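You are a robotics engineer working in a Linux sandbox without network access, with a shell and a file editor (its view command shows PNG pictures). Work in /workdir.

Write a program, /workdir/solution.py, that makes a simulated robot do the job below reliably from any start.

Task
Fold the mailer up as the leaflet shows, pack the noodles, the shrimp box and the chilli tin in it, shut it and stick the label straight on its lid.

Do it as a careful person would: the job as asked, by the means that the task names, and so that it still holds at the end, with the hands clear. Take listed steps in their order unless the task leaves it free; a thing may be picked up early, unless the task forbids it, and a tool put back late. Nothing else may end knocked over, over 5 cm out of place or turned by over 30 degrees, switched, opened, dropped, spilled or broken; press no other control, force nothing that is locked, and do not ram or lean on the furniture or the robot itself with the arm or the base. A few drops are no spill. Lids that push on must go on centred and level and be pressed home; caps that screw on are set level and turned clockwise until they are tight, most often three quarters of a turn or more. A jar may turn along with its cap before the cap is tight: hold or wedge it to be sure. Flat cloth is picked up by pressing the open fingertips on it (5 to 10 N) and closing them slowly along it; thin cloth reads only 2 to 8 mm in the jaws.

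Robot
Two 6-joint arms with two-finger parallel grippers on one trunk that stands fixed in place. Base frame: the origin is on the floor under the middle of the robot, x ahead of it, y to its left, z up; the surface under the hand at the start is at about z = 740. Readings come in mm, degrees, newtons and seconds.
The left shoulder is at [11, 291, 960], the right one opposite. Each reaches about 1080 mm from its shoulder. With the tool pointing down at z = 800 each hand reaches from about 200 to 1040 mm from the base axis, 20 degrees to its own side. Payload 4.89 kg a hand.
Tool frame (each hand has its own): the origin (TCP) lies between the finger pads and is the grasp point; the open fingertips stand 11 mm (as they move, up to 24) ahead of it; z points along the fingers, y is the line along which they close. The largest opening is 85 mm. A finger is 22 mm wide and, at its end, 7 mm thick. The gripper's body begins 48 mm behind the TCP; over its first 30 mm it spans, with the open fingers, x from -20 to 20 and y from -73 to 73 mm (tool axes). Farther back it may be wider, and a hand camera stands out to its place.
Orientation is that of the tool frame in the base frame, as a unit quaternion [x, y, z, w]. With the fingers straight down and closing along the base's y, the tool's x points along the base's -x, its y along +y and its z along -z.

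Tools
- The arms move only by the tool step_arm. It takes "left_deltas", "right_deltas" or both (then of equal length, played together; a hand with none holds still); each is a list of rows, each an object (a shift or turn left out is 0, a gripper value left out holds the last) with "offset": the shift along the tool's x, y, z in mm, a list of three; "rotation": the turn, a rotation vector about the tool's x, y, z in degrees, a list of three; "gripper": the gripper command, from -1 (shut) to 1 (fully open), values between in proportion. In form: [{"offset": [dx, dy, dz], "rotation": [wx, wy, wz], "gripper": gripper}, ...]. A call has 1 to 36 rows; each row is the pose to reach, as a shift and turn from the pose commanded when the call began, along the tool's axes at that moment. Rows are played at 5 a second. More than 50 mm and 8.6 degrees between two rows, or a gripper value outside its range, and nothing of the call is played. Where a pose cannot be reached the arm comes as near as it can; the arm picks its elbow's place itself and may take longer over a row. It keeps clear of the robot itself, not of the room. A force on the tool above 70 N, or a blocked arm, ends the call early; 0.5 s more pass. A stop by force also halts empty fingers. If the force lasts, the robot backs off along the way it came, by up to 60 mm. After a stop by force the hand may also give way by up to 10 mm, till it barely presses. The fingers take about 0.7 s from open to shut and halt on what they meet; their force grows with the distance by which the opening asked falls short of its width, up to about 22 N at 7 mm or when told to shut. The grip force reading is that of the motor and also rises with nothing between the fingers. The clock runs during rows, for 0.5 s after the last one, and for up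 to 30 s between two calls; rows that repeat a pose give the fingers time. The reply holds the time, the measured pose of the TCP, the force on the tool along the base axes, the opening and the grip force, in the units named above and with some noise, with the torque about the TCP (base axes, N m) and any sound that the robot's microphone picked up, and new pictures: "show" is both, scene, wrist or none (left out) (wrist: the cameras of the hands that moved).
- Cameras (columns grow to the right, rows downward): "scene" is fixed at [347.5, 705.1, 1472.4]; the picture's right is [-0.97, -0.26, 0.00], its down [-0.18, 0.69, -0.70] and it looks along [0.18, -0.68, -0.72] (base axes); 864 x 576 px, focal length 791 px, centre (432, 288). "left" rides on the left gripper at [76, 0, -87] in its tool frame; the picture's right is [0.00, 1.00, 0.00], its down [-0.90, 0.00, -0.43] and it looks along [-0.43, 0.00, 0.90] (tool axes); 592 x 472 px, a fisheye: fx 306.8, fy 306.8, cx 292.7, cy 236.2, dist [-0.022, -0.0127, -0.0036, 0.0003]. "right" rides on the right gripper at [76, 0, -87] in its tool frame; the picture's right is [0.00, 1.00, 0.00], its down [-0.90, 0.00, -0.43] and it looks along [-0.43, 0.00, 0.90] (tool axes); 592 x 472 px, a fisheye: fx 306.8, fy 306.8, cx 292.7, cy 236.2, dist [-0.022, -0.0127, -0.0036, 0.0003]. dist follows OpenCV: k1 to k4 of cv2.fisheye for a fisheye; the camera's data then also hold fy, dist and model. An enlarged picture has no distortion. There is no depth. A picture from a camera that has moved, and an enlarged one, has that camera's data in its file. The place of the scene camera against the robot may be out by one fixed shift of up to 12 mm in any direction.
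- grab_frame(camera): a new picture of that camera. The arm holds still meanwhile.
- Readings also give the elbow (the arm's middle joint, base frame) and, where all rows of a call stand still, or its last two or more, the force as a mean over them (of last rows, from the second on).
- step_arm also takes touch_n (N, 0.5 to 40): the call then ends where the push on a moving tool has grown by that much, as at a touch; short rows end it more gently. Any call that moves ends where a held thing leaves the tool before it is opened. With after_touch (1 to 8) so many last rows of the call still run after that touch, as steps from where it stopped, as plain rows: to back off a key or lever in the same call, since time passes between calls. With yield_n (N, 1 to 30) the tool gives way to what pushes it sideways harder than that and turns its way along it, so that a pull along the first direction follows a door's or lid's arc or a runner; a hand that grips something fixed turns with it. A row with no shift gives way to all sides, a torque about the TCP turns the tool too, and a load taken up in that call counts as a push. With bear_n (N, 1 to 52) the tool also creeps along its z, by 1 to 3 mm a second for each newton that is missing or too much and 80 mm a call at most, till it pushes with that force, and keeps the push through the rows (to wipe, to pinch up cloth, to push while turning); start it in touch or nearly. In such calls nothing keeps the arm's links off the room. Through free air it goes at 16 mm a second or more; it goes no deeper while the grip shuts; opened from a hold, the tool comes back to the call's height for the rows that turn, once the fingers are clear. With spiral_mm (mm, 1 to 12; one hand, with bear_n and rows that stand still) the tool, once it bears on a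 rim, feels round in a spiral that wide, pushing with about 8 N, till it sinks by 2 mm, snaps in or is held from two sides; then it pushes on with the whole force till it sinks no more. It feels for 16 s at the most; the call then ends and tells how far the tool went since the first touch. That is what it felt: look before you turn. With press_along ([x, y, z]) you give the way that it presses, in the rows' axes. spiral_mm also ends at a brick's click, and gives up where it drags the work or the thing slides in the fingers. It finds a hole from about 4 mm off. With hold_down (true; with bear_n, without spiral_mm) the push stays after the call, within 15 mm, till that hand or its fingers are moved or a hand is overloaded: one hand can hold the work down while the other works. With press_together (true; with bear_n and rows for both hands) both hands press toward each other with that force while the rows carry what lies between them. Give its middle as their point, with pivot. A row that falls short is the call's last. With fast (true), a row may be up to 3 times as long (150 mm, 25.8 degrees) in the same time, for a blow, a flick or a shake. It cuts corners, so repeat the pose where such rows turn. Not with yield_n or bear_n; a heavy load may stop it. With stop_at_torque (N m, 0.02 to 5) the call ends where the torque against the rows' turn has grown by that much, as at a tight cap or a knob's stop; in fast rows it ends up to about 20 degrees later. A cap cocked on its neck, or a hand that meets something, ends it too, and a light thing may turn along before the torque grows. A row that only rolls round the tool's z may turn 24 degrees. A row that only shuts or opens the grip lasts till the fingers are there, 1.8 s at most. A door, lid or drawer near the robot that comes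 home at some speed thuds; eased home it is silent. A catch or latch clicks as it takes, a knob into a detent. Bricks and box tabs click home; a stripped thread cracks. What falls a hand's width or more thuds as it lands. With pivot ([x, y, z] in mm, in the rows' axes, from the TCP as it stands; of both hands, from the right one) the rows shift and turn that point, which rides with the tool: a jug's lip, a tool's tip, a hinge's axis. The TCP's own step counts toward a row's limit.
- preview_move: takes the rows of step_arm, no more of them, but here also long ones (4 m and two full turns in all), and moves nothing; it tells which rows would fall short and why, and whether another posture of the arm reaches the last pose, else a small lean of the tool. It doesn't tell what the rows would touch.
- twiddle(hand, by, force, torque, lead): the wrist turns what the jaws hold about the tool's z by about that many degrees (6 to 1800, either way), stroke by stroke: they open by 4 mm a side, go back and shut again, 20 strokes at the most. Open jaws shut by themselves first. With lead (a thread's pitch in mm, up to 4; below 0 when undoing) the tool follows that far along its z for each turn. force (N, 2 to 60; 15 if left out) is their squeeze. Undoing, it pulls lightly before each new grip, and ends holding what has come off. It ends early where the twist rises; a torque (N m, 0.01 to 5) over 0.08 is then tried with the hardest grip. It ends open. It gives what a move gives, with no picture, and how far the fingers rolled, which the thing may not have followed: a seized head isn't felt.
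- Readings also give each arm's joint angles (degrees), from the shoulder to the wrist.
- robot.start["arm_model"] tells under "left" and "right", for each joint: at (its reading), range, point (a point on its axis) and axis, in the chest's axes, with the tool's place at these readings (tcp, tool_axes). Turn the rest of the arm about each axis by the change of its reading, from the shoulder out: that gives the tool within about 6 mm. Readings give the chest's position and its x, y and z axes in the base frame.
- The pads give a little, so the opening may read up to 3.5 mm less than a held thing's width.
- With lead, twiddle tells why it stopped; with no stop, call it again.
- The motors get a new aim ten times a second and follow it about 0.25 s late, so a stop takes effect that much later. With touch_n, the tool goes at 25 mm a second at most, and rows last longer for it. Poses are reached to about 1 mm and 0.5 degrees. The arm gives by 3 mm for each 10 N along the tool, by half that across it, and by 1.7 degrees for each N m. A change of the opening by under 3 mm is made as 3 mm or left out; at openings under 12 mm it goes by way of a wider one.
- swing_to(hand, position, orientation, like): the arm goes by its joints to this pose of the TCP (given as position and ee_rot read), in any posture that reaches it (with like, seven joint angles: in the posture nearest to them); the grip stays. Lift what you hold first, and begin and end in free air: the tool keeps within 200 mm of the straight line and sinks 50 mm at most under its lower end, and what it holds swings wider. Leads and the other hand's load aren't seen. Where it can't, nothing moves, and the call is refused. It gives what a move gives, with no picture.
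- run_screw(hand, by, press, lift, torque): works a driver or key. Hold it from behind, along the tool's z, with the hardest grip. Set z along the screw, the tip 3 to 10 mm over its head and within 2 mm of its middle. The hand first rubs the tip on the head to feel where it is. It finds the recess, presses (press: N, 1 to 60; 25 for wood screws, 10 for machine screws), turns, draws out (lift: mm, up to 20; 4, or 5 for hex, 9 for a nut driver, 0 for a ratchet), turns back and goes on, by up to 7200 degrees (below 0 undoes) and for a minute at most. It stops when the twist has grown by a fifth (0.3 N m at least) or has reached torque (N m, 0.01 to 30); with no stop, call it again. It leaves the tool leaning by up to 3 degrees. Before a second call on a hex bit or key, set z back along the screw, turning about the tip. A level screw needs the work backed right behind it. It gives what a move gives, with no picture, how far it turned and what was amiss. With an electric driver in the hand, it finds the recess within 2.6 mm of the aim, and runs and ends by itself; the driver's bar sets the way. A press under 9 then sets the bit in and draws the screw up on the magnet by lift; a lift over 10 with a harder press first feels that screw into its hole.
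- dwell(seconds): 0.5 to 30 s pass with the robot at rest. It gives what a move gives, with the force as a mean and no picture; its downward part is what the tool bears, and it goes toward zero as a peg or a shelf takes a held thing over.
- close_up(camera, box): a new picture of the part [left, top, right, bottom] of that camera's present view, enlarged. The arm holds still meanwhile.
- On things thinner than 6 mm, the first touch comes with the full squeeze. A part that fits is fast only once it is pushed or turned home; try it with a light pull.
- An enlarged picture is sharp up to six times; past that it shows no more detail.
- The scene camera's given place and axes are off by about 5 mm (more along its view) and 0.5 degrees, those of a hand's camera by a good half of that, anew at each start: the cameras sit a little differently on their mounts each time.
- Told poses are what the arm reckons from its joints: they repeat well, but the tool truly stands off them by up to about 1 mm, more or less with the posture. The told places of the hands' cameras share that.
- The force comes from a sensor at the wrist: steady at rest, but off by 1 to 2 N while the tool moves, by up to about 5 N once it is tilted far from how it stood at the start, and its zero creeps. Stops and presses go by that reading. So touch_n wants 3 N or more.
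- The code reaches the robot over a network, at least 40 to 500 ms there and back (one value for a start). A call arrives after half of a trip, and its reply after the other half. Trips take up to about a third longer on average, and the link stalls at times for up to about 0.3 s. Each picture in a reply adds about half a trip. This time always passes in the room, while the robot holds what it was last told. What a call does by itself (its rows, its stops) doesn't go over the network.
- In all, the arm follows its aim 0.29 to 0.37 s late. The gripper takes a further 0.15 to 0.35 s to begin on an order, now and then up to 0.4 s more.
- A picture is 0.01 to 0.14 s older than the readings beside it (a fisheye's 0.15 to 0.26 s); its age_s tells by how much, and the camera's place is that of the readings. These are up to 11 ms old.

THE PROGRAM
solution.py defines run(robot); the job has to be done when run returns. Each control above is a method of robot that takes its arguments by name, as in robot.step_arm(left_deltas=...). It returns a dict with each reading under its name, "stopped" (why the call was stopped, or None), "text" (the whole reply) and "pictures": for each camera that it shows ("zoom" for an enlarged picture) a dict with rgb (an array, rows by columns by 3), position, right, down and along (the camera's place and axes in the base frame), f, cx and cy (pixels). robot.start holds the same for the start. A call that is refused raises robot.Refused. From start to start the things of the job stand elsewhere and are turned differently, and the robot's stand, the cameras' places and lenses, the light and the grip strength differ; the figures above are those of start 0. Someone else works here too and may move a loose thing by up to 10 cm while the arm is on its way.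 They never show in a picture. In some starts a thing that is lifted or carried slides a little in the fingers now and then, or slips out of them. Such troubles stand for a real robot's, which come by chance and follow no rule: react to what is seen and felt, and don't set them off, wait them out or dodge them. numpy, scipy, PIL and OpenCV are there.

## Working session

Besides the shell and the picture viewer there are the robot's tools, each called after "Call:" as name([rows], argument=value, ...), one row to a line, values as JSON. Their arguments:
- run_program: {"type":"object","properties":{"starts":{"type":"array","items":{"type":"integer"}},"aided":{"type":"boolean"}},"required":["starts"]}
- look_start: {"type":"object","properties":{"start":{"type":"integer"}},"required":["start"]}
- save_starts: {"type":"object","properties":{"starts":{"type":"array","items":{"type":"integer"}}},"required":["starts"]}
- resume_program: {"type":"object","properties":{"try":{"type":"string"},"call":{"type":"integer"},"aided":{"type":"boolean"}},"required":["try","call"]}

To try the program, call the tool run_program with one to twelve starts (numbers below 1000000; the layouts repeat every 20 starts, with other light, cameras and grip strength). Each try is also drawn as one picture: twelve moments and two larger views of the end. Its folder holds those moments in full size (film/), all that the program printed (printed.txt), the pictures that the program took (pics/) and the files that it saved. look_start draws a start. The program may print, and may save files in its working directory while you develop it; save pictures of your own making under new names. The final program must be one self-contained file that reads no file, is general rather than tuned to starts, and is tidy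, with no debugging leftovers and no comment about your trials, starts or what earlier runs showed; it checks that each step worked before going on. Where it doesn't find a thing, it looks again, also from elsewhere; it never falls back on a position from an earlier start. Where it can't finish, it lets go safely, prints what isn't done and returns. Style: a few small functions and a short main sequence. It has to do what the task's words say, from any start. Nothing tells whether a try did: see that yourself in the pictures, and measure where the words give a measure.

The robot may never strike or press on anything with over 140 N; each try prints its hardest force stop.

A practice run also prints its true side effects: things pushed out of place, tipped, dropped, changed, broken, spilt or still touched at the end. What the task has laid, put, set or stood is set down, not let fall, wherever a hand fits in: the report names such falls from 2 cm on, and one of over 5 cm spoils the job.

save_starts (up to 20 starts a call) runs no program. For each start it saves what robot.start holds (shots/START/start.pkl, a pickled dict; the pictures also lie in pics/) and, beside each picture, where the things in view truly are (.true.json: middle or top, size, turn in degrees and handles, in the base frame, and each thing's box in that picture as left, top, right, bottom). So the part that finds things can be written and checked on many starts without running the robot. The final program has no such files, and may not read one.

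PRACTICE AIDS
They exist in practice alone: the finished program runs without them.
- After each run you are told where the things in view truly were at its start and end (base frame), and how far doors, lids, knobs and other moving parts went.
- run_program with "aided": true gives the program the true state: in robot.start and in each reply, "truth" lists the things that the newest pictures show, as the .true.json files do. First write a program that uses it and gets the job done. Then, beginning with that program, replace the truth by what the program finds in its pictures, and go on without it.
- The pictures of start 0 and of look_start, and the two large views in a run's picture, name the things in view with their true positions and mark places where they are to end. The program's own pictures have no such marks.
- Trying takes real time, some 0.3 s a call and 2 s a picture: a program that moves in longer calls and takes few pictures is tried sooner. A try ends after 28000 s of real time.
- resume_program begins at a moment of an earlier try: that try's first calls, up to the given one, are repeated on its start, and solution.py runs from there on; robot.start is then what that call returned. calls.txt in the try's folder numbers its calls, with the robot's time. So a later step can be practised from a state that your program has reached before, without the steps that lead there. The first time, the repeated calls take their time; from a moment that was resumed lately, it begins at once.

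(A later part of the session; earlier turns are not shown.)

```bash
cd /workdir && ls && ls src && wc -l src/*.py
```

```text
__pycache__
build.py
clr.py
common.py
dev.py
ears.py
ed.py
exp.py
exp_sides.py
kin.py
label.py
lib0.py
lid.py
lid_038.py
mk.sh
model.py
mont.py
pics
runs
shots
side.py
solution.py
src
start0
tmp
vis.py
a_geometry.py
b_mailer.py
c_sight.py
d_arms.py
e_look.py
f_tray.py
g_pack.py
h_lid.py
i_label.py
j_main.py
z_dev.py
zz_extra.py
  108 src/a_geometry.py
   69 src/b_mailer.py
  258 src/c_sight.py
  154 src/d_arms.py
   56 src/e_look.py
  235 src/f_tray.py
   60 src/g_pack.py
   91 src/h_lid.py
   71 src/i_label.py
   60 src/j_main.py
   97 src/z_dev.py
   18 src/zz_extra.py
 1277 total
```

```bash
cd /workdir && cat src/a_geometry.py src/b_mailer.py
```

```text
"""Fold a mailer, pack three goods in it, shut it and label it.

Lengths are in mm and angles in degrees. The mailer's own frame lies on the table under the
middle of its base, with u toward the lid, v to the left and h up.
"""
import re
from contextlib import suppress
from functools import partial
from itertools import product

import cv2
import numpy as np
from scipy.optimize import least_squares
from scipy.spatial.transform import Rotation

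X, Y, Z = np.eye(3)
LEFT, RIGHT = 1, -1
NAME = {LEFT: 'left', RIGHT: 'right'}
TABLE = 740.0


class Failed(Exception):
    """A step did not work."""


# ---------------------------------------------------------------- geometry

def unit(v):
    v = np.asarray(v, float)
    return v / np.linalg.norm(v)


def spin(vector):
    """The rotation matrix of a rotation vector in degrees."""
    return cv2.Rodrigues(np.radians(np.asarray(vector, float)))[0]


def spin_of(R):
    return Rotation.from_matrix(R).as_rotvec(degrees=True)


def pose(p=(0, 0, 0), R=np.eye(3)):
    T = np.eye(4)
    T[:3, :3], T[:3, 3] = R, p
    return T


def level(x, y, z, yaw):
    return pose((x, y, z), spin(yaw * Z))


def yaw_of(T):
    return np.degrees(np.arctan2(T[1, 0], T[0, 0]))


def inverse(T):
    return pose(-T[:3, 3] @ T[:3, :3], T[:3, :3].T)


def apply(T, points):
    return np.asarray(points, float) @ T[:3, :3].T + T[:3, 3]


def shift(T, d):
    return pose(T[:3, 3] + d, T[:3, :3])


def back(T, d):
    """A hand's pose drawn back along its fingers."""
    return shift(T, -d * T[:3, 2])


def about(point, vector):
    R = spin(vector)
    return pose(point - R @ point, R)


def blend(A, B, s):
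    turn = spin(s * spin_of(A[:3, :3].T @ B[:3, :3]))
    return pose(A[:3, 3] + s * (B[:3, 3] - A[:3, 3]), A[:3, :3] @ turn)


def gap(A, B):
    """Distance and angle between two poses."""
    return np.linalg.norm(A[:3, 3] - B[:3, 3]), np.linalg.norm(spin_of(A[:3, :3].T @ B[:3, :3]))


def pointing(fingers, camera):
    """A hand's orientation from the way of its fingers and the side that its camera is on."""
    z = unit(fingers)
    x = unit(camera - z * (camera @ z))
    return np.column_stack([x, np.cross(z, x), z])


def tilted(du, dv, camera):
    """A hand that points down, its wrist leaning by these angles toward u and v."""
    return pointing([-np.tan(np.radians(du)), -np.tan(np.radians(dv)), -1], camera)


def finger_reach(opening):
    return np.interp(opening, [20, 40, 60, 85], [24, 23, 19, 11])


def tips_at(point, R, opening=0):
    """The pose of a hand whose fingertips are centred on a point."""
    return pose(np.asarray(point, float) - finger_reach(opening) * R[:, 2], R)


# ---------------------------------------------------------------- the mailer

def mirrored(points):
    return points + [(u, -v) for u, v in reversed(points)]


def cut_blank():
    """Each panel's parent, a point of its crease, the way out from there, and its outline."""
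    panels = {
        'base': (None, (0, 0), (1, 0), mirrored([(-61.3, 98.2), (61.3, 98.2)])),
        'front wall': ('base', (-61.3, 0), (-1, 0),
                       mirrored([(-61.3, 95), (-134.5, 95), (-134.5, 11), (-127, 8), (-124, 3)])),
        'back wall': ('base', (61.3, 0), (1, 0), mirrored([(61.3, 95), (134.5, 95)])),
        'lid': ('back wall', (134.5, 0), (1, 0), mirrored([(134.5, 87), (254.5, 87)])),
        'flap': ('lid', (254.5, 0), (1, 0),
                 mirrored([(254.5, 83), (300, 83), (312, 79), (319, 70), (321.5, 60)])),
    }
    ear = [(65, 95), (64.5, 150), (67.5, 152.7), (116.8, 152.7), (130.3, 128), (132.8, 95)]
    wing = [(139, 87), (140.5, 100), (147, 115), (158, 127), (173, 140), (189, 151.4), (225.6, 151.4), (248.8, 87)]
    for s, side in NAME.items():
        for name, parent, v, outline in (
                ('front ear', 'front wall', 95, [(-u, v) for u, v in ear]),
                ('back ear', 'back wall', 95, ear),
                ('wing', 'lid', 87, wing),
                ('outer wall', 'base', 98.2, [(-63, 98.2), (-63, 171.3), (63, 171.3), (63, 98.2)]),
                ('wall top', f'{side} outer wall', 171.3,
                 [(-59.5, 171.3), (-59.5, 178.3), (59.5, 178.3), (59.5, 171.3)]),
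                ('inner wall', f'{side} wall top', 178.3,
                 [(-59, 178.3), (-55.5, 250), (55.5, 250), (59, 178.3)])):
            panels[f'{side} {name}'] = (parent, (0, s * v), (0, s), [(u, s * v) for u, v in outline])
    return panels


PANELS = cut_blank()


def placed(name, folds):
    """Carries a panel from the flat blank, with z = 0 in mid card, to the mailer's frame."""
    parent, crease, out, _ = PANELS[name]
    if parent is None:
        return pose(1.5 * Z)
    axis = np.array([out[1], -out[0], 0])
    return placed(parent, folds) @ about(np.array([*crease, 0]), folds.get(name, 0) * axis)


def frame_of(state):
    return level(state['x'], state['y'], TABLE, state['yaw'])


def tipped(angle):
    """Tips the mailer back about the crease of its back wall."""
    return about(61.3 * X, angle * Y)


def rim_of(outline, pitch=5):
    """Points along an outline and, for each, the way out of it."""
    corners = np.array(outline, float)
    sense = np.sign(cv2.contourArea(np.float32(corners), oriented=True))
    points, outward = [], []
    for a, b in zip(corners, np.roll(corners, -1, 0)):
        n = max(1, round(np.linalg.norm(b - a) / pitch))
        points += [[*(a + (b - a) * (i + 0.5) / n), 0] for i in range(n)]
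        outward += [sense * np.cross(unit([*(b - a), 0]), Z)] * n
    return np.array(points), np.array(outward)


RIMS = {name: rim_of(panel[3]) for name, panel in PANELS.items()}
```

```bash
cd /workdir && cat src/c_sight.py
```

```text
# ---------------------------------------------------------------- seeing

class View:
    """A picture from a hand's camera, with the error of its mount and the corners of the fingers in front of it."""

    def __init__(self, side, picture, mounts, fingers=()):
        self.side, self.lens, self.mounts = side, picture, mounts
        axes = np.column_stack([picture[k] for k in ('right', 'down', 'along')])
        self.told = pose(picture['position'], axes)
        self.rgb = cv2.GaussianBlur(np.float32(picture['rgb']), (0, 0), 0.7)
        r, g, b = cv2.split(self.rgb)
        self.tint = g - r
        self.green = np.float32((g - np.maximum(r, b)) / (g + 10) > 0.1)
        warm, vivid = (r > 1.06 * g) & (g > 1.12 * b) & (r > 60), (r - b) / (r + 1)
        self.wood = np.float32(warm & (vivid > 0.65 * np.median(np.append(vivid[warm], 0))))
        for finger, mask in product(fingers, (self.green, self.wood)):
            cv2.fillConvexPoly(mask, cv2.convexHull(np.int32(self.project(finger))), 0)

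    def camera(self, state=()):
        errors = {**self.mounts, **dict(state)}
        error = [errors.get((self.side, i), 0) for i in range(6)]
        return self.told @ pose(error[:3], spin(error[3:]))

    def project(self, points, state=()):
        p, lens = apply(inverse(self.camera(state)), points), self.lens
        radius = np.hypot(p[..., 0], p[..., 1]) + 1e-9
        angle = np.minimum(np.arctan2(radius, p[..., 2]), 1.35)
        scale = angle * np.polyval([*lens['dist'][::-1], 1], angle ** 2) / radius
        return p[..., :2] * scale[..., None] * [lens['f'], lens['fy']] + [lens['cx'], lens['cy']]

    def flattened(self, image, xs, ys, z):
        """An image of this view laid onto a level plane: rows along x, columns along y."""
        return sample(image, self.project(np.stack(np.meshgrid(xs, ys, [z], indexing='ij'), -1)[:, :, 0]))


def sample(image, pixels):
    pixels = np.float32(pixels)
    return cv2.remap(image, pixels[..., 0], pixels[..., 1], cv2.INTER_LINEAR)


def match_rim(view, state, carry, rim, outward, span, strength):
    """Pairs the points of a rim with the best edge within span pixels across it."""
    at, beyond, along = (view.project(apply(carry(state), rim + d), state)
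                         for d in (0, outward, np.cross(outward, Z)))
    normal = (along - at) @ [[0, 1], [-1, 0]]
    normal *= (np.sign(np.sum(normal * (beyond - at), 1)) / np.linalg.norm(normal, axis=1))[:, None]
    steps = np.arange(-span - 0.5, span + 0.6, 0.5)
    edge, allowed = strength(lambda d: at[:, None] + (steps[:, None] + d) * normal[:, None])
    before, here, after = edge[:, :-2], edge[:, 1:-1], edge[:, 2:]
    peaks = allowed[:, 1:-1] & (here >= before) & (here > after) & (here > 0)
    best = np.arange(len(rim)), np.argmax(peaks * here / (span + np.abs(steps[1:-1])), 1)
    bend = np.maximum(2 * here - before - after, 1e-6)
    offset = steps[1:-1][best[1]] + 0.25 * ((after - before) / bend)[best]
    found = peaks.any(1)
    return view, carry, rim[found], (at + offset[:, None] * normal)[found], normal[found]


def refine(views, state, spread, matcher, spans):
    """Fits the named parts of a state, each within about its spread, to the edges in the views.

    Returns the new state and how far, in pixels, each edge that was found misses it."""
    keys, sigma = list(spread), np.array(list(spread.values()), float)
    start = np.array([state.get(k, 0) for k in keys], float)

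    def state_at(x):
        return {**state, **dict(zip(keys, start + x * sigma))}

    def misses(x, matches):
        trial = state_at(x)
        return np.concatenate([0.7 * x] + [
            np.sum((view.project(apply(carry(trial), rim), trial) - seen) * normal, 1)
            for view, carry, rim, seen, normal in matches if len(rim)])

    x = np.zeros(len(keys))
    for span in spans:
        matches = [m for view in views for m in matcher(view, state_at(x), span)]
        x = least_squares(misses, x, args=(matches,), loss='cauchy', f_scale=span / 3, max_nfev=8).x
    return state_at(x), np.abs(misses(x, matches)[len(keys):])


def panel_pose(name, state):
    return frame_of(state) @ tipped(state.get('tip', 0)) @ placed(name, state)


def silhouette(view, state):
    mask = np.zeros(view.green.shape, np.float32)
    for name, (rim, _) in RIMS.items():
        outline = view.project(apply(panel_pose(name, state), rim), state)
        cv2.fillPoly(mask, [np.int32(np.round(outline * 16))], 1, shift=4)
    return mask


def mailer_edges(view, state, span):
    """Matches the mailer's silhouette to places where green card borders on the table."""
    covered = silhouette(view, state)

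    def strength(across):
        free = sample(covered, across(3).mean(1, keepdims=True)) < 0.5
        allowed = free & (sample(view.green, across(-2.5)) > 0.5) & (sample(view.wood, across(2.5)) > 0.5)
        return sample(view.tint, across(-0.5)) - sample(view.tint, across(0.5)), allowed

    for name, (rim, outward) in RIMS.items():
        carry = partial(panel_pose, name)
        face = np.sign(apply(inverse(carry(state)), view.camera(state)[:3, 3])[2])
        yield match_rim(view, state, carry, rim + 1.5 * face * Z, outward, span, strength)


def cover_green(views, state, spread):
    """Moves the named parts of a state until the silhouette covers green and leaves the wood."""
    def merit(trial):
        strain = sum(((trial.get(k, 0) - state.get(k, 0)) / s) ** 2 for k, s in spread.items())
        return sum(np.vdot(silhouette(v, trial), v.green - v.wood) for v in views) - 20 * strain

    best, top = state, merit(state)
    for stride in (2, 1, 0.5, 0.25, 0.1):
        for _ in range(12):
            before = best
            for key, way in product(spread, (stride, -stride)):
                trial = {**best, key: best.get(key, 0) + way * spread[key]}
                value = merit(trial)
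                if value > top:
                    best, top = trial, value
            if best is before:
                break
    return best


def misfit(views, state):
    """The share of the silhouette on which the pictures clearly disagree with a state."""
    wrong, area, near = 0, 1, np.ones((5, 5))
    for view in views:
        covered = silhouette(view, state)
        _, blobs = cv2.connectedComponents(np.uint8(view.green))
        card = view.green * np.isin(blobs, blobs[covered * view.green > 0])
        wrong += np.sum(cv2.erode(covered, near) * view.wood + (1 - cv2.dilate(covered, near)) * card)
        area += np.sum(covered * (view.green + view.wood))
    return wrong / area if area > 2000 else 1


def fit_mailer(views, guesses, spread):
    """The state of the mailer that the views show. It may have been moved since it was last seen."""
    near, wide = {'x': 8, 'y': 8, 'yaw': 3, **spread}, {'x': 60, 'y': 60, 'yaw': 15}
    rough = {k: v for k, v in near.items() if isinstance(k, str)}
    searches = (0, {}), (0, rough), (0, rough | wide), (35, rough | wide), (-35, rough | wide)
    fits = []
    for (turn, free), guess in product(searches, guesses):
        guess = cover_green(views, guess | {'yaw': guess['yaw'] + turn}, free)
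        fit, _ = refine(views, guess, near, mailer_edges, (10, 5, 3, 2))
        fits.append((misfit(views, fit), fit))
        if fits[-1][0] < 0.015:
            break
    wrong, fit = min(fits, key=lambda pair: pair[0])
    if wrong > 0.06:
        raise Failed('the mailer is not seen in the shape that it should have')
    return fit


def table_edge(views):
    """How far ahead the table begins."""
    xs, ys, votes = np.arange(180, 700), np.arange(-300, 400, 5), 0
    for view in views:
        floor = np.float32(view.rgb.max(2) > 12) - view.wood - view.green
        before, after = (cv2.blur(view.flattened(image, xs + d, ys, TABLE), (1, 15))
                         for image, d in ((floor, -8), (view.wood, 7)))
        votes = votes + np.sum(np.clip(before + after - 1, 0, 1), 1)
    if votes.max() < 25:
        raise Failed("the table's edge is not seen")
    return xs[np.argmax(votes)]


# The goods: their size along u, v and h, and the range of their hue.
GOODS = {
    'noodles': ((50, 120, 17), (305, 348)),
    'shrimp box': ((50, 85, 16), (15, 42)),
    'chilli tin': ((54, 54, 16), (348, 373)),
}
BOARD, FEEDER = TABLE + 10, TABLE + 75
LABEL_RIM = rim_of(mirrored([(-46, 46), (46, 46)]))


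def thing_frame(thing):
    return level(thing['x'], thing['y'], thing['z'], thing['yaw'])


def search(view, z, yaws, layers):
    """Slides stencils over images that are laid flat at height z; yields the best places in turn.

    A layer is an image, the region (a function of u and v) in which it counts, and its weight."""
    xs, ys = np.arange(200, 1000, 3), np.arange(-700, 700, 3)
    x, y = np.mgrid[-90:91:3, -90:91:3]
    flat, merit = [view.flattened(np.float32(image), xs, ys, z) for image, _, _ in layers], []
    for yaw in yaws:
        u, v, _ = np.moveaxis(np.stack([x, y, 0 * x], -1) @ spin(yaw * Z), -1, 0)
        merit.append(sum(weight * cv2.filter2D(image, -1, region(u, v) / region(u, v).sum())
                         for image, (_, region, weight) in zip(flat, layers)))
    merit = np.array(merit)
    for _ in range(12):
        k, i, j = np.unravel_index(np.argmax(merit), merit.shape)
        yield {'x': xs[i], 'y': ys[j], 'z': z, 'yaw': yaws[k], 'merit': merit[k, i, j]}
        merit[:, np.hypot(xs[:, None] - xs[i], ys - ys[j]) < 90] = -np.inf


def spot_good(name, view, floor=BOARD):
    """Finds one of the goods by its colour, or None."""
    (depth, width, height), (low, high) = GOODS[name]
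    hue, vivid, light = cv2.split(cv2.cvtColor(view.rgb / 255, cv2.COLOR_RGB2HSV))
    pale = np.median(vivid[view.wood > 0]) + 0.04 if name == 'shrimp box' else 0.2
    own = np.clip((vivid - pale) / 0.12, 0, 1) * ((hue - low) % 360 < high - low) * (light > 0.3)

    def out(u, v):
        return np.hypot(u, v) - 27 if depth == width else np.maximum(abs(u) - depth / 2, abs(v) - width / 2)

    def coloured(u, v):
        return (out(u, v) < 0) & (abs(v) >= (52 if name == 'noodles' else 0))

    thing = next(search(view, floor + height / 2, [0] if depth == width else range(-90, 90, 4),
                        [(own, coloured, 1), (own, lambda u, v: abs(out(u, v) - 9) < 6, -1)]))
    if thing['merit'] < 0.55:
        return None
    around = apply(thing_frame(thing), rim_of(mirrored([(-depth / 2 - 15, width / 2), (depth / 2 + 15, width / 2)]))[0])
    if floor == BOARD and sample(view.wood * (1 - own), view.project(around)[None]).mean() > 0.6:
        return spot_good(name, view, TABLE)
    return {**thing, 'z': floor}


def label_edges(view, label, span):
    """Matches the label's rim to places where white borders on something darker."""
    white = view.rgb.min(2)

    def strength(across):
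        edge = sample(white, across(-0.7)) - sample(white, across(0.7))
        return edge, edge > 8

    def carry(state):
        return thing_frame(state) @ pose(R=(1 + state.get('bloom', 0)) * np.eye(3))

    yield match_rim(view, label, carry, *LABEL_RIM, span, strength)


def settle_label(view, label):
    """The exact place of the label, if it lies about where it is expected, else None."""
    spread = {'x': 8, 'y': 8, 'yaw': 6, 'bloom': 0.02}
    fit, misses = refine([view], label, spread, label_edges, (10, 5, 2.5))
    return fit if np.sum(misses < 1) > 0.75 * len(LABEL_RIM[0]) and abs(fit['bloom']) < 0.08 else None


def spot_label(view):
    """Finds the white label that juts out from its dark feeder, or None."""
    def out(u, v):
        return np.maximum(abs(u), abs(v)) - 46

    white = np.where(view.rgb.max(2) > 12, view.rgb.min(2), 128)
    layers = [(white, lambda u, v: abs(out(u, v) + 4) < 4, 1), (white, lambda u, v: abs(out(u, v) - 4) < 4, -1)]
    for guess in search(view, FEEDER, range(-42, 43, 6), layers):
        label = guess['merit'] > 45 and settle_label(view, guess)
        if label:
            return label
    return None
```

```bash
cd /workdir && cat src/d_arms.py src/e_look.py
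```

```text
# ---------------------------------------------------------------- moving

DOWN = tilted(0, 0, -X)
CLEAR = TABLE + 325


def lean_and_heading(side, T):
    """A hand's lean, as a rotation vector, and its heading within the range of its wrist."""
    lean = np.cross(-Z, T[:3, 2])
    lean *= np.degrees(np.arctan2(np.linalg.norm(lean), -T[2, 2])) / (np.linalg.norm(lean) + 1e-9)
    dx, dy, _ = back(T, 242)[:3, 3] - [60, 420 * side, 0]
    arm = np.degrees(np.arctan2(dy, dx) + side * np.arcsin(min(1, 130 / np.hypot(dx, dy))))
    heading = yaw_of(spin(-lean) @ T[:3, :3] @ DOWN)
    return np.array([*lean, arm + (heading - arm + 180) % 360 - 180])


def flights(starts, goals):
    """Straight ways, in equally many steps, on which no wrist winds past its stop."""
    ends = {s: [np.r_[T[:3, 3], lean_and_heading(s, T)] for T in (starts[s], goals[s])] for s in goals}
    n = 1 + int(max(max(np.linalg.norm((b - a)[:3]) / 44, np.linalg.norm((b - a)[3:]) / 7.5)
                    for a, b in ends.values()))
    return {s: [pose(w[:3], spin(w[3:6]) @ spin(w[6] * Z) @ DOWN) for w in np.linspace(a, b, n + 1)[1:]]
            for s, (a, b) in ends.items()}


def subdivided(starts, paths, step):
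    """Equally long paths, cut into steps that the arms accept."""
    rows = {s: [] for s in paths}
    for ahead in zip(*paths.values()):
        legs = {s: (rows[s][-1] if rows[s] else starts[s], T) for s, T in zip(paths, ahead)}
        n = 1 + int(0.999 * max(np.max(np.divide(gap(A, B), (step, 8))) for A, B in legs.values()))
        for s, (A, B) in legs.items():
            rows[s] += [blend(A, B, (i + 1) / n) for i in range(n)]
    return rows


def deltas(start, poses, grip=None):
    jaws = {} if grip is None else {'gripper': float(grip / 42.5 - 1)}
    return [{'offset': D[:3, 3].tolist(), 'rotation': spin_of(D[:3, :3]).tolist(), **jaws}
            for D in inverse(start) @ np.array(poses)]


def raised(T, z):
    return shift(T, max(0, z - T[2, 3]) * Z)


class Arms:
    """The robot, moved by poses in the base frame."""

    def __init__(self, robot):
        self.robot, self.read = robot, dict(robot.start)
        self.goal = {side: self.at(side) for side in NAME}
        self.unsure, self.loads, self.mounts, self.seen, self.clicks = set(), {}, {}, {}, 0

    def call(self, control, **arguments):
        reply = getattr(self.robot, control)(**arguments)
        self.read.update(reply)
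        self.clicks += ''.join(re.findall('heard:.*', reply['text'])).count('click')
        return reply

    def get(self, side, reading):
        return np.array(self.read[f'{NAME[side]}_{reading}'])

    def at(self, side):
        return pose(self.get(side, 'position'), Rotation.from_quat(self.get(side, 'ee_rot')).as_matrix())

    def look(self, side):
        picture = self.call('grab_frame', camera=NAME[side])['pictures'][NAME[side]]
        opening = self.get(side, 'grip_width')
        finger = np.array([(x, opening / 2 + y, finger_reach(opening) + z) for x in (-13, 13)
                           for y, z in ((-2, 2), (11, 2), (-2, -60), (36, -60))])
        return View(side, picture, self.mounts, [apply(self.at(side), finger * (1, way, 1)) for way in (-1, 1)])

    def reaches(self, side, poses):
        rows = {f'{NAME[side]}_deltas': deltas(self.goal[side], poses)}
        return 'every row is in reach' in self.robot.preview_move(**rows)['text']

    def reckon(self, side):
        """Works out what a hand is told to hold, from where it is and how far it gives."""
        T, force = self.at(side), self.get(side, 'contact_force')
        if np.linalg.norm(force) < 3:
            self.unsure.discard(side)
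        else:
            T = shift(T, -0.15 * (force + T[:3, 2] * (T[:3, 2] @ force)))
        self.goal[side] = T

    def move(self, paths, step=45, grip=None, rest=0, **options):
        """Takes the hands through lists of poses. Returns whether a touch ended it."""
        paths = {s: [*path, *[path[-1]] * rest] for s, path in paths.items()}
        while all(paths.values()):
            rows = subdivided(self.goal, paths, step)
            reply = self.call('step_arm', **options, **{
                f'{NAME[s]}_deltas': deltas(self.goal[s], rows[s][:36], grip) for s in rows})
            stop, short = reply['stopped'] or '', 'out of reach' in reply['text']
            for side in rows:
                self.goal[side] = rows[side][:36][-1]
                if stop or short or 'bear_n' in options:
                    self.unsure.add(side)
                if side in self.unsure:
                    self.reckon(side)
            if 'as was asked' in stop:
                return True
            for side in self.loads:
                if 'left the tool' in stop and f'{NAME[side]} hand' in stop:
                    raise Failed(f'the {self.loads.pop(side)} slipped from the fingers')
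            if short or stop and 'left the tool' not in stop:
                raise Failed('a place is out of reach' if short else 'a hand met something')
            row = re.search(r'row (\d+)', stop)
            paths = {s: rows[s][max(1, int(row[1]) - 1) if row else 36:] for s in rows}
        return False

    def go(self, side, *poses, **options):
        return self.move({side: poses}, **options)

    def fly(self, goals, **options):
        return self.move(flights(self.goal, goals), **options)

    def travel(self, goals, z=CLEAR, **options):
        """Goes up, over everything that is lower than z, and down again."""
        up = {s: raised(self.goal[s], z) for s in goals}
        across = flights(up, {s: raised(T, z) for s, T in goals.items()})
        self.move({s: [up[s], *across[s], T] for s, T in goals.items()}, **options)

    def grip(self, side, opening, rest=2):
        self.go(side, self.goal[side], grip=opening, rest=rest)
        return self.get(side, 'grip_width')

    def rise(self, side, height):
        self.go(side, shift(self.goal[side], height * Z))

    def press(self, paths, newtons, **options):
        """Bears down with a force while the hands follow their paths."""
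        down = self.goal[min(paths)][:3, :3].T @ -Z
        self.move(paths, bear_n=newtons, press_along=down.tolist(), **options)

    def bear(self, side, newtons, rest=8, **options):
        self.press({side: [self.goal[side]]}, newtons, rest=rest, **options)

    def hold_down(self, side, T, newtons):
        """Lowers a hand onto what it meets at about this pose, and keeps that pressed down."""
        self.go(side, shift(T, 18 * Z))
        if not self.go(side, shift(T, -4 * Z), touch_n=4, step=3):
            raise Failed('there is nothing under the fingers')
        self.bear(side, newtons, hold_down=True)

    def pinch(self, side, T):
        """Slides the open fingers over a card and shuts them on it."""
        self.go(side, T, step=25)
        if not 1.5 < self.grip(side, 0, 3) < 5:
            raise Failed('the card is not between the fingers')

    def let_go(self, side, opening=30):
        self.grip(side, opening)
        self.go(side, back(self.goal[side], 70))
# ---------------------------------------------------------------- looking around

def watch_pose(box, side):
    return pose((box['x'], box['y'] + side * 170, TABLE + 370), tilted(0, side * 10, side * Y))


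def stand_by(arms, box, *sides):
    arms.travel({side: watch_pose(box, side) for side in sides})


def inspect(arms, box, sides, expected=()):
    """Looks at the mailer and notes its place and the folds named, which are expected at these angles."""
    expected = dict(expected)
    views = [arms.look(side) for side in sides]
    spread = {name: 3 for name in ('back wall', 'front wall') if name in box} | dict.fromkeys(expected, 10)
    box.update(fit_mailer(views, [box | expected, box] if expected else [box], spread))
    return frame_of(box)


def spot(name, view):
    return spot_label(view) if name == 'label' else spot_good(name, view)


def find(arms, name, views=()):
    """Finds a thing in pictures at hand, or else by looking over its side of the table."""
    side = LEFT if name == 'label' else RIGHT
    places = [pose((x, side * y, CLEAR), DOWN) for x, y in ((380, 380), (520, 230), (640, 480), (380, 150))]
    for view in [*(v for v in views if v.side == side), *places]:
        if not isinstance(view, View):
            arms.travel({side: view})
            view = arms.look(side)
        thing = spot(name, view)
        if thing:
            arms.seen[name] = thing
            return thing
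    raise Failed(f'the {name} is not found')


def survey(arms, box):
    """Finds the flat blank, and on it how the cameras sit on their mounts.

    Returns where the table begins, and the range of y that is free between the goods and the feeder."""
    play = {(side, i): spread for side in NAME for i, spread in enumerate((3, 3, 4, 0.3, 0.3, 0.3))}
    arms.mounts.clear()
    arms.travel({side: pose((480, side * 170, TABLE + 370), DOWN) for side in NAME})
    far = [arms.look(side) for side in NAME]
    blank = fit_mailer(far, [{'x': 500, 'y': 0, 'yaw': 0}], play)
    stand_by(arms, blank, LEFT, RIGHT)
    near = [arms.look(side) for side in NAME]
    blank = fit_mailer(far + near, [blank], play)
    arms.mounts.update({key: blank.pop(key) for key in play})
    box.update(blank)
    feeder = apply(thing_frame(find(arms, 'label', far)), [(-14, -59, 0), (97, -59, 0)])
    goods = max(find(arms, name, far)['y'] for name in GOODS)
    stand_by(arms, box, LEFT, RIGHT)
    return table_edge(near), goods + 82, feeder[:, 1].min()
```

```bash
cd /workdir && cat src/f_tray.py src/g_pack.py
```

```text
# ---------------------------------------------------------------- folding the tray

def behind(name, folds, spot, R, edge=None, clear=0):
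    """The pose of a shut hand, turned as R, whose tips lie behind a spot of a panel.

    Where the fingers point away from the panel, they reach round the given point of its edge."""
    P = placed(name, folds)
    normal, fingers, point = P[:3, 2], R[:, 2], apply(P, [*spot, -1.5])
    if edge is not None and fingers @ normal < 0:
        corner = apply(P, [*edge, -1.5])
        along = unit(np.cross(normal, point - corner))
        inward = unit(fingers - (fingers @ along) * along)
        point, normal = corner + np.linalg.norm(point - corner) * inward, np.cross(inward, along)
    x, y, z = np.abs(normal @ R)
    return tips_at(point - (max(11 * x + 6.5 * y, 7 * x + 12.5 * y - 7 * z) + clear) * normal, R)


def hold_mailer(arms, box, side, spot, R, opening, newtons):
    """Holds the mailer down at a spot, while the other hand watches where it really is."""
    tips = tips_at(spot, R, opening)
    arms.travel({side: frame_of(box) @ shift(tips, 70 * Z)}, grip=opening)
    arms.hold_down(side, inspect(arms, box, [-side]) @ tips, newtons)


def slide_blank(arms, box, x, y):
    """Drags the flat blank, under both hands, to a place where it lies square."""
    tips = {side: tips_at((0, side * 135, 3), tilted(0, side * 10, side * Y)) for side in NAME}
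    arms.travel({side: frame_of(box) @ shift(T, 130 * Z) for side, T in tips.items()}, grip=0)
    B, goal = inspect(arms, box, NAME), level(x, y, TABLE, 0)
    for side, T in tips.items():
        arms.hold_down(side, B @ T, 10)
    for _ in range(6):
        way = [blend(B, goal, share) @ inverse(B) for share in np.linspace(0, 1, 5)]
        arms.press({side: [T @ arms.goal[side] for T in way] for side in NAME}, 10, step=8)
        B = inspect(arms, box, NAME)
        if abs(box['x'] - x) < 4 and abs(box['y'] - y) < 8 and abs(box['yaw']) < 2.5:
            return stand_by(arms, box, LEFT, RIGHT)
    raise Failed('the blank does not slide to its place')


def fold_front(arms, box, edge, y):
    """Lets the front wall jut over the table's edge, and folds it from below, well past upright."""
    flat = box.get('front wall', 0) < 30
    if flat:
        slide_blank(arms, box, edge + 110, y)
    hold_mailer(arms, box, LEFT, (48, 20, 3), tilted(20, 0, X), 85, 20)
    if flat and not 100 < box['x'] - edge < 117:
        raise Failed('the blank has left the edge')

    def pushed(angle):
        return frame_of(box) @ behind('front wall', {'front wall': angle}, (-118, -30), tilted(-18, 0, X),
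                                      (-134.5, -30))

    start = 0 if flat else box['front wall'] - 15
    arms.travel({RIGHT: shift(pushed(start), (-8, 0, 30))}, grip=0)
    if arms.go(RIGHT, shift(pushed(start), (-8, 0, -3)), step=4, touch_n=8):
        raise Failed('the fingers do not get under the front wall')
    arms.go(RIGHT, *map(pushed, np.linspace(start, 163, 29)), rest=5)
    arms.go(RIGHT, *map(pushed, range(150, 59, -10)))
    stand_by(arms, box, LEFT, RIGHT)
    inspect(arms, box, NAME, {'front wall': 83, 'left front ear': -28, 'right front ear': -28})
    if box['front wall'] < 72:
        raise Failed('the front wall does not stay up')


def front_grip(side, angle, tilt=30):
    """A hand that pinches the front wall from above, on its own side."""
    P = placed('front wall', {'front wall': angle})
    R = pointing(spin(-side * tilt * P[:3, 2]) @ P[:3, 0], side * Y)
    return tips_at(apply(P, [-107, side * 45, 0]), R)


def kink_back(arms, box, x):
    """Lifts the base against the back wall, so that the lid will stand off the table, and sets it down at x."""
    hold_mailer(arms, box, LEFT, (100, 30, 5), tilted(18, 18, X + Y), 0, 20)
    grip, crease = front_grip(RIGHT, box['front wall'], 0), -61.3 * X

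    def lifted(angle):
        return frame_of(box) @ shift(grip, apply(tipped(angle), crease) - crease)

    arms.travel({RIGHT: back(lifted(0), 70)}, grip=36)
    arms.pinch(RIGHT, lifted(0))
    arms.go(RIGHT, *map(lifted, np.linspace(5, 44, 9)), rest=4)
    arms.go(RIGHT, *map(lifted, (38, 34, 30, 26)))
    arms.rise(LEFT, 120)
    arms.go(RIGHT, *map(lifted, range(25, -1, -5)))
    box['x'] = x
    arms.go(RIGHT, lifted(0), step=15, rest=2)
    arms.let_go(RIGHT)
    stand_by(arms, box, LEFT, RIGHT)
    inspect(arms, box, NAME, {'tip': 14, 'back wall': 14, 'front wall': 76})


def fold_back(arms, box, x):
    """Raises the lid from its side, then presses the back wall well past upright."""
    if box.get('back wall', 0) < 8:
        kink_back(arms, box, x)
    hold_mailer(arms, box, RIGHT, (0, -215, 3), tilted(0, -8, -Y), 85, 25)
    box['tip'] = 0
    B = inspect(arms, box, [LEFT], {'back wall': box['back wall']})
    if box['back wall'] < 8:
        raise Failed('the lid still lies flat')

    def pushed(angle, u=117, v=-10, du=26, dv=26):
        return B @ behind('flap', {'back wall': angle}, (u, v), tilted(du, dv, -Y), (u, 83))

    start = (box['back wall'] - 4, 285, 65, 0, 55)
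    arms.travel({LEFT: shift(pushed(*start), 45 * B[:3, 1] + 10 * Z)}, grip=0)
    arms.go(LEFT, pushed(*start), step=20)
    stages = [start, (100, 285, 65, 0, 55), (125, 285, 50, 26, 26), (132, 117, -10, 26, 26)]
    arms.go(LEFT, *(pushed(*w) for a, b, n in zip(stages, stages[1:], (17, 8, 8)) for w in np.linspace(a, b, n)))
    arms.go(LEFT, *map(pushed, range(134, 165, 3)))
    arms.call('dwell', seconds=4)
    arms.go(LEFT, *(pushed(t, du=np.interp(t, [110, 150], [52, 26]), dv=np.interp(t, [110, 150], [33, 26]))
                    for t in range(150, 79, -5)))
    arms.go(LEFT, shift(arms.goal[LEFT], B[:3, :3] @ [60, 40, 80]))
    stand_by(arms, box, LEFT, RIGHT)
    inspect(arms, box, NAME, {'back wall': 88, 'front wall': 80, 'left back ear': -19, 'right back ear': -19})
    if box['back wall'] < 78:
        raise Failed('the back wall does not stay up')


def lead_mailer(arms, box, side, x, y):
    """Takes the mailer by its front wall, holds that upright, and slides it to a place."""
    B = frame_of(box)
    arms.travel({side: back(B @ front_grip(side, box['front wall']), 70)}, grip=36)
    arms.pinch(side, inspect(arms, box, [-side]) @ front_grip(side, box['front wall']))
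    arms.go(side, level(x, y, TABLE - 1, 0) @ front_grip(side, 88), step=20)
    box.update({'x': x, 'y': y, 'yaw': 0, 'front wall': 88})


def fold_ear(arms, box, side, end):
    """Pushes an ear round until it all but lies on its wall; it springs back to a right angle."""
    name, B = f"{NAME[side]} {'back' if end > 0 else 'front'} ear", frame_of(box)

    def pushed(angle, clear=0):
        if end > 0:
            du, dv = np.interp(angle, [0, 20, 70], [12, 8, -20]), np.interp(angle, [55, 100, 130], [52, 20, 8])
        else:
            du, dv = np.interp(angle, [0, 90, 160], [-14, 0, 12]), np.interp(angle, [90, 130], [15, 5])
        folds = {**box, name: angle, 'back wall': box['back wall'] - np.interp(angle, [90, 160], [2, 8])}
        return B @ behind(name, folds, (end * 87, side * 137), tilted(du, side * dv, -X), clear=clear)

    start = pushed(box[name] - 4, 8)
    arms.travel({side: shift(back(start, 90), 30 * Z)}, z=TABLE + 120, grip=0)
    arms.go(side, back(start, 60), start, step=30)
    arms.go(side, *map(pushed, np.linspace(box[name] - 4, 168, 21)), rest=2)
    arms.go(side, *(pushed(angle, (168 - angle) / 10) for angle in range(153, 104, -15)))
    arms.rise(side, 90)
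    box[name] = 88


def side_folds(side, outer, inner=0):
    """The folds of a side, of which the inner wall is rolled over by this angle."""
    return {f'{NAME[side]} {panel}': angle
            for panel, angle in (('outer wall', outer), ('wall top', inner / 2), ('inner wall', inner / 2))}


def under_side(side, angle, tip=0, clear=0):
    """A shut hand under a side that is raised by an angle, while the mailer is tipped back."""
    R = tipped(-tip)[:3, :3] @ tilted(0, side * np.interp(angle, [60, 90], [42, 30]), -X)
    u, v = np.interp(angle, [15, 80], [-36, -10]), np.interp(angle, [0, 60], [220, 226])
    return tipped(tip) @ behind(f'{NAME[side]} inner wall', side_folds(side, angle), (u, side * v), R,
                                (u, side * 251), clear)


def raise_side(arms, B, side):
    """The holding hand tips the mailer, so that the other gets under a side and can raise it."""
    grip, start = inverse(B) @ arms.goal[-side], B @ under_side(side, 0, 30, 5)
    arms.fly({side: shift(back(start, 45), 60 * Z)})
    arms.go(-side, *(B @ tipped(tip) @ grip for tip in range(5, 31, 5)))
    arms.go(side, back(start, 45), start, step=25)
    shares = np.linspace(0, 1, 9)[1:]
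    arms.move({-side: [B @ tipped(30 - 30 * s) @ grip for s in shares],
               side: [B @ under_side(side, 21 * s, 30 - 30 * s) for s in shares]})
    arms.go(side, *(B @ under_side(side, angle) for angle in np.linspace(21, 80, 10)))


def nudge_lid(arms, B, side):
    """Pushes the lid upright by its wing, so that the back ear lies level beside the raised side."""
    def pushed(angle, v=138):
        return B @ behind(f'{NAME[side]} wing', {'back wall': angle}, (205, side * v), tilted(10, side * 50, -X))

    below = B @ under_side(side, 28, 0, 12)
    arms.go(side, *(B @ under_side(side, angle) for angle in (90, 75, 60, 45)), below, back(below, 75),
            pushed(58, 250), pushed(58), *map(pushed, (66, 71, 77, 82, 88, 93, 85, 77)), pushed(77, 250),
            back(below, 75), below, *(B @ under_side(side, angle) for angle in np.linspace(35, 80, 7)))


def roll_side(arms, B, side):
    """Rolls the inner wall over the ears with the open hand, and presses its tabs into their slots."""
    def rolled(angle):
        R = tilted(np.interp(angle, [30, 135], [0, -30]), side * np.interp(angle, [0, 60], [20, 0]), -X)
        P = placed(f'{NAME[side]} inner wall', side_folds(side, 90, angle))
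        point = apply(P, [np.interp(angle, [30, 135], [-5, 5]), side * 230, -1.5])
        corners = np.array([[x, -side * y, 11] for x in (-11, 11) for y in (42.5, 49.5)]) @ R.T
        return B @ pose(point - corners[np.argmax(corners @ P[:3, 2])] * [0, 1, 1] - 11 * R[0, 2] * X, R)

    def astride(v, h):
        return B @ tips_at((22, side * v, h), tilted(-30, 0, -X))

    clicks = arms.clicks
    arms.go(side, rolled(45), step=15)
    arms.grip(side, 85, 1)
    arms.go(side, *map(rolled, range(60, 136, 15)), astride(94.7, 28))
    arms.go(-side, shift(B @ about(-61.3 * X, 4 * Y) @ inverse(B) @ arms.goal[-side], -Z))
    for _ in range(4):
        arms.go(side, astride(94.7, 20))
        arms.grip(side, 26, 1)
        arms.go(side, *(astride(v, h) for v, h in ((99, 24), (102, 28), (105, 32), (105, 35))), step=3, rest=1)
        arms.go(side, astride(95, 35), grip=0, rest=3)
        arms.bear(side, 50, 12)
        if arms.clicks == clicks:
            arms.go(side, shift(arms.goal[side], -3 * Z), rest=8)
        arms.go(side, shift(arms.at(side), Z), grip=40, rest=2)
        if arms.clicks > clicks:
            return arms.rise(side, 80)
    raise Failed(f'the {NAME[side]} tabs do not click in')


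def fold_side(arms, box, side, x, y):
    """Turns in the ears of one side and locks its double wall over them."""
    lead_mailer(arms, box, -side, x, y)
    stand_by(arms, box, side)
    B = inspect(arms, box, [side])
    for end in (1, -1):
        fold_ear(arms, box, side, end)
    raise_side(arms, B, side)
    if side_folds(-side, 0).keys().isdisjoint(box):
        nudge_lid(arms, B, side)
    roll_side(arms, B, side)
    arms.let_go(-side)
    stand_by(arms, box, LEFT, RIGHT)
    box.update(side_folds(side, 90, 180))
    inspect(arms, box, NAME, {'back wall': 89, 'front wall': 90})
# ---------------------------------------------------------------- packing

def place_tray(arms, box, x, y):
    lead_mailer(arms, box, RIGHT, x, y)
    arms.let_go(RIGHT)
    stand_by(arms, box, LEFT, RIGHT)
    inspect(arms, box, NAME, {'back wall': 90, 'front wall': 90})


def steady(arms, box, side):
    """Holds the tray down by the top of a side wall, unless that hand does so already."""
    R = tilted(0, side * 25, side * Y)
    if gap(arms.at(side), frame_of(box) @ tips_at((-18, side * 103, 72), R, 60))[0] > 12:
        stand_by(arms, box, -side)
        hold_mailer(arms, box, side, (-18, side * 103, 72), R, 60, 35)
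        inspect(arms, box, [-side])


def pick(arms, name):
    """Takes one of the goods with the right hand, after a last look from close by."""
    depth, _, height = GOODS[name][0]
    tips = tips_at((0, 0, height - 10), tilted(0, 0, -Y), depth)
    arms.travel({RIGHT: thing_frame(arms.seen[name]) @ shift(tips, (0, -110, 120))}, z=TABLE + 160, grip=72)
    grip = thing_frame(find(arms, name, [arms.look(RIGHT)])) @ tips
    arms.travel({RIGHT: shift(grip, 25 * Z)}, z=TABLE + 150)
    if arms.go(RIGHT, grip, step=5, touch_n=6):
        raise Failed(f'a finger came down on something beside the {name}')
    if abs(arms.grip(RIGHT, depth - 8, 3) - depth) > 4:
        raise Failed(f'the {name} is not between the fingers')
    arms.loads[RIGHT] = name
    return grip


def in_tray(arms, box, name, floor):
    thing = spot_good(name, arms.look(RIGHT), floor)
    return thing and np.all(np.abs(apply(inverse(frame_of(box)), [thing['x'], thing['y'], 0])[:2]) < (45, 70))


def pack(arms, box, name, floor):
    """Lays one of the goods in the middle of the tray, on what lies there up to this height."""
    depth, _, height = GOODS[name][0]
    steady(arms, box, LEFT)

    def held(u, v, h):
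        return frame_of(box) @ tips_at((u, v, h + height - 10), tilted(-2, 0, -Y), depth)

    if arms.goal[RIGHT][2, 3] > CLEAR and in_tray(arms, box, name, TABLE + floor):
        return
    grip = pick(arms, name)
    way = [shift(grip, 25 * Z), held(-35, -200, 38), held(-35, -200, 92), held(-35, 0, 92), held(1, 0, 88)]
    arms.go(RIGHT, *way, step=35)
    arms.go(RIGHT, held(1, 0, max(floor - 2, 18)), step=5, touch_n=6)
    if arms.goal[RIGHT][2, 3] - held(1, 0, floor)[2, 3] > 19:
        arms.go(RIGHT, *way[::-1], step=35)
        raise Failed(f'the {name} does not go into the tray')
    arms.loads.clear()
    arms.grip(RIGHT, depth + 4)
    arms.go(RIGHT, held(1, 0, 88), held(-35, -60, 130))
    if not in_tray(arms, box, name, TABLE + floor):
        raise Failed(f'the {name} is not seen in the tray')
```

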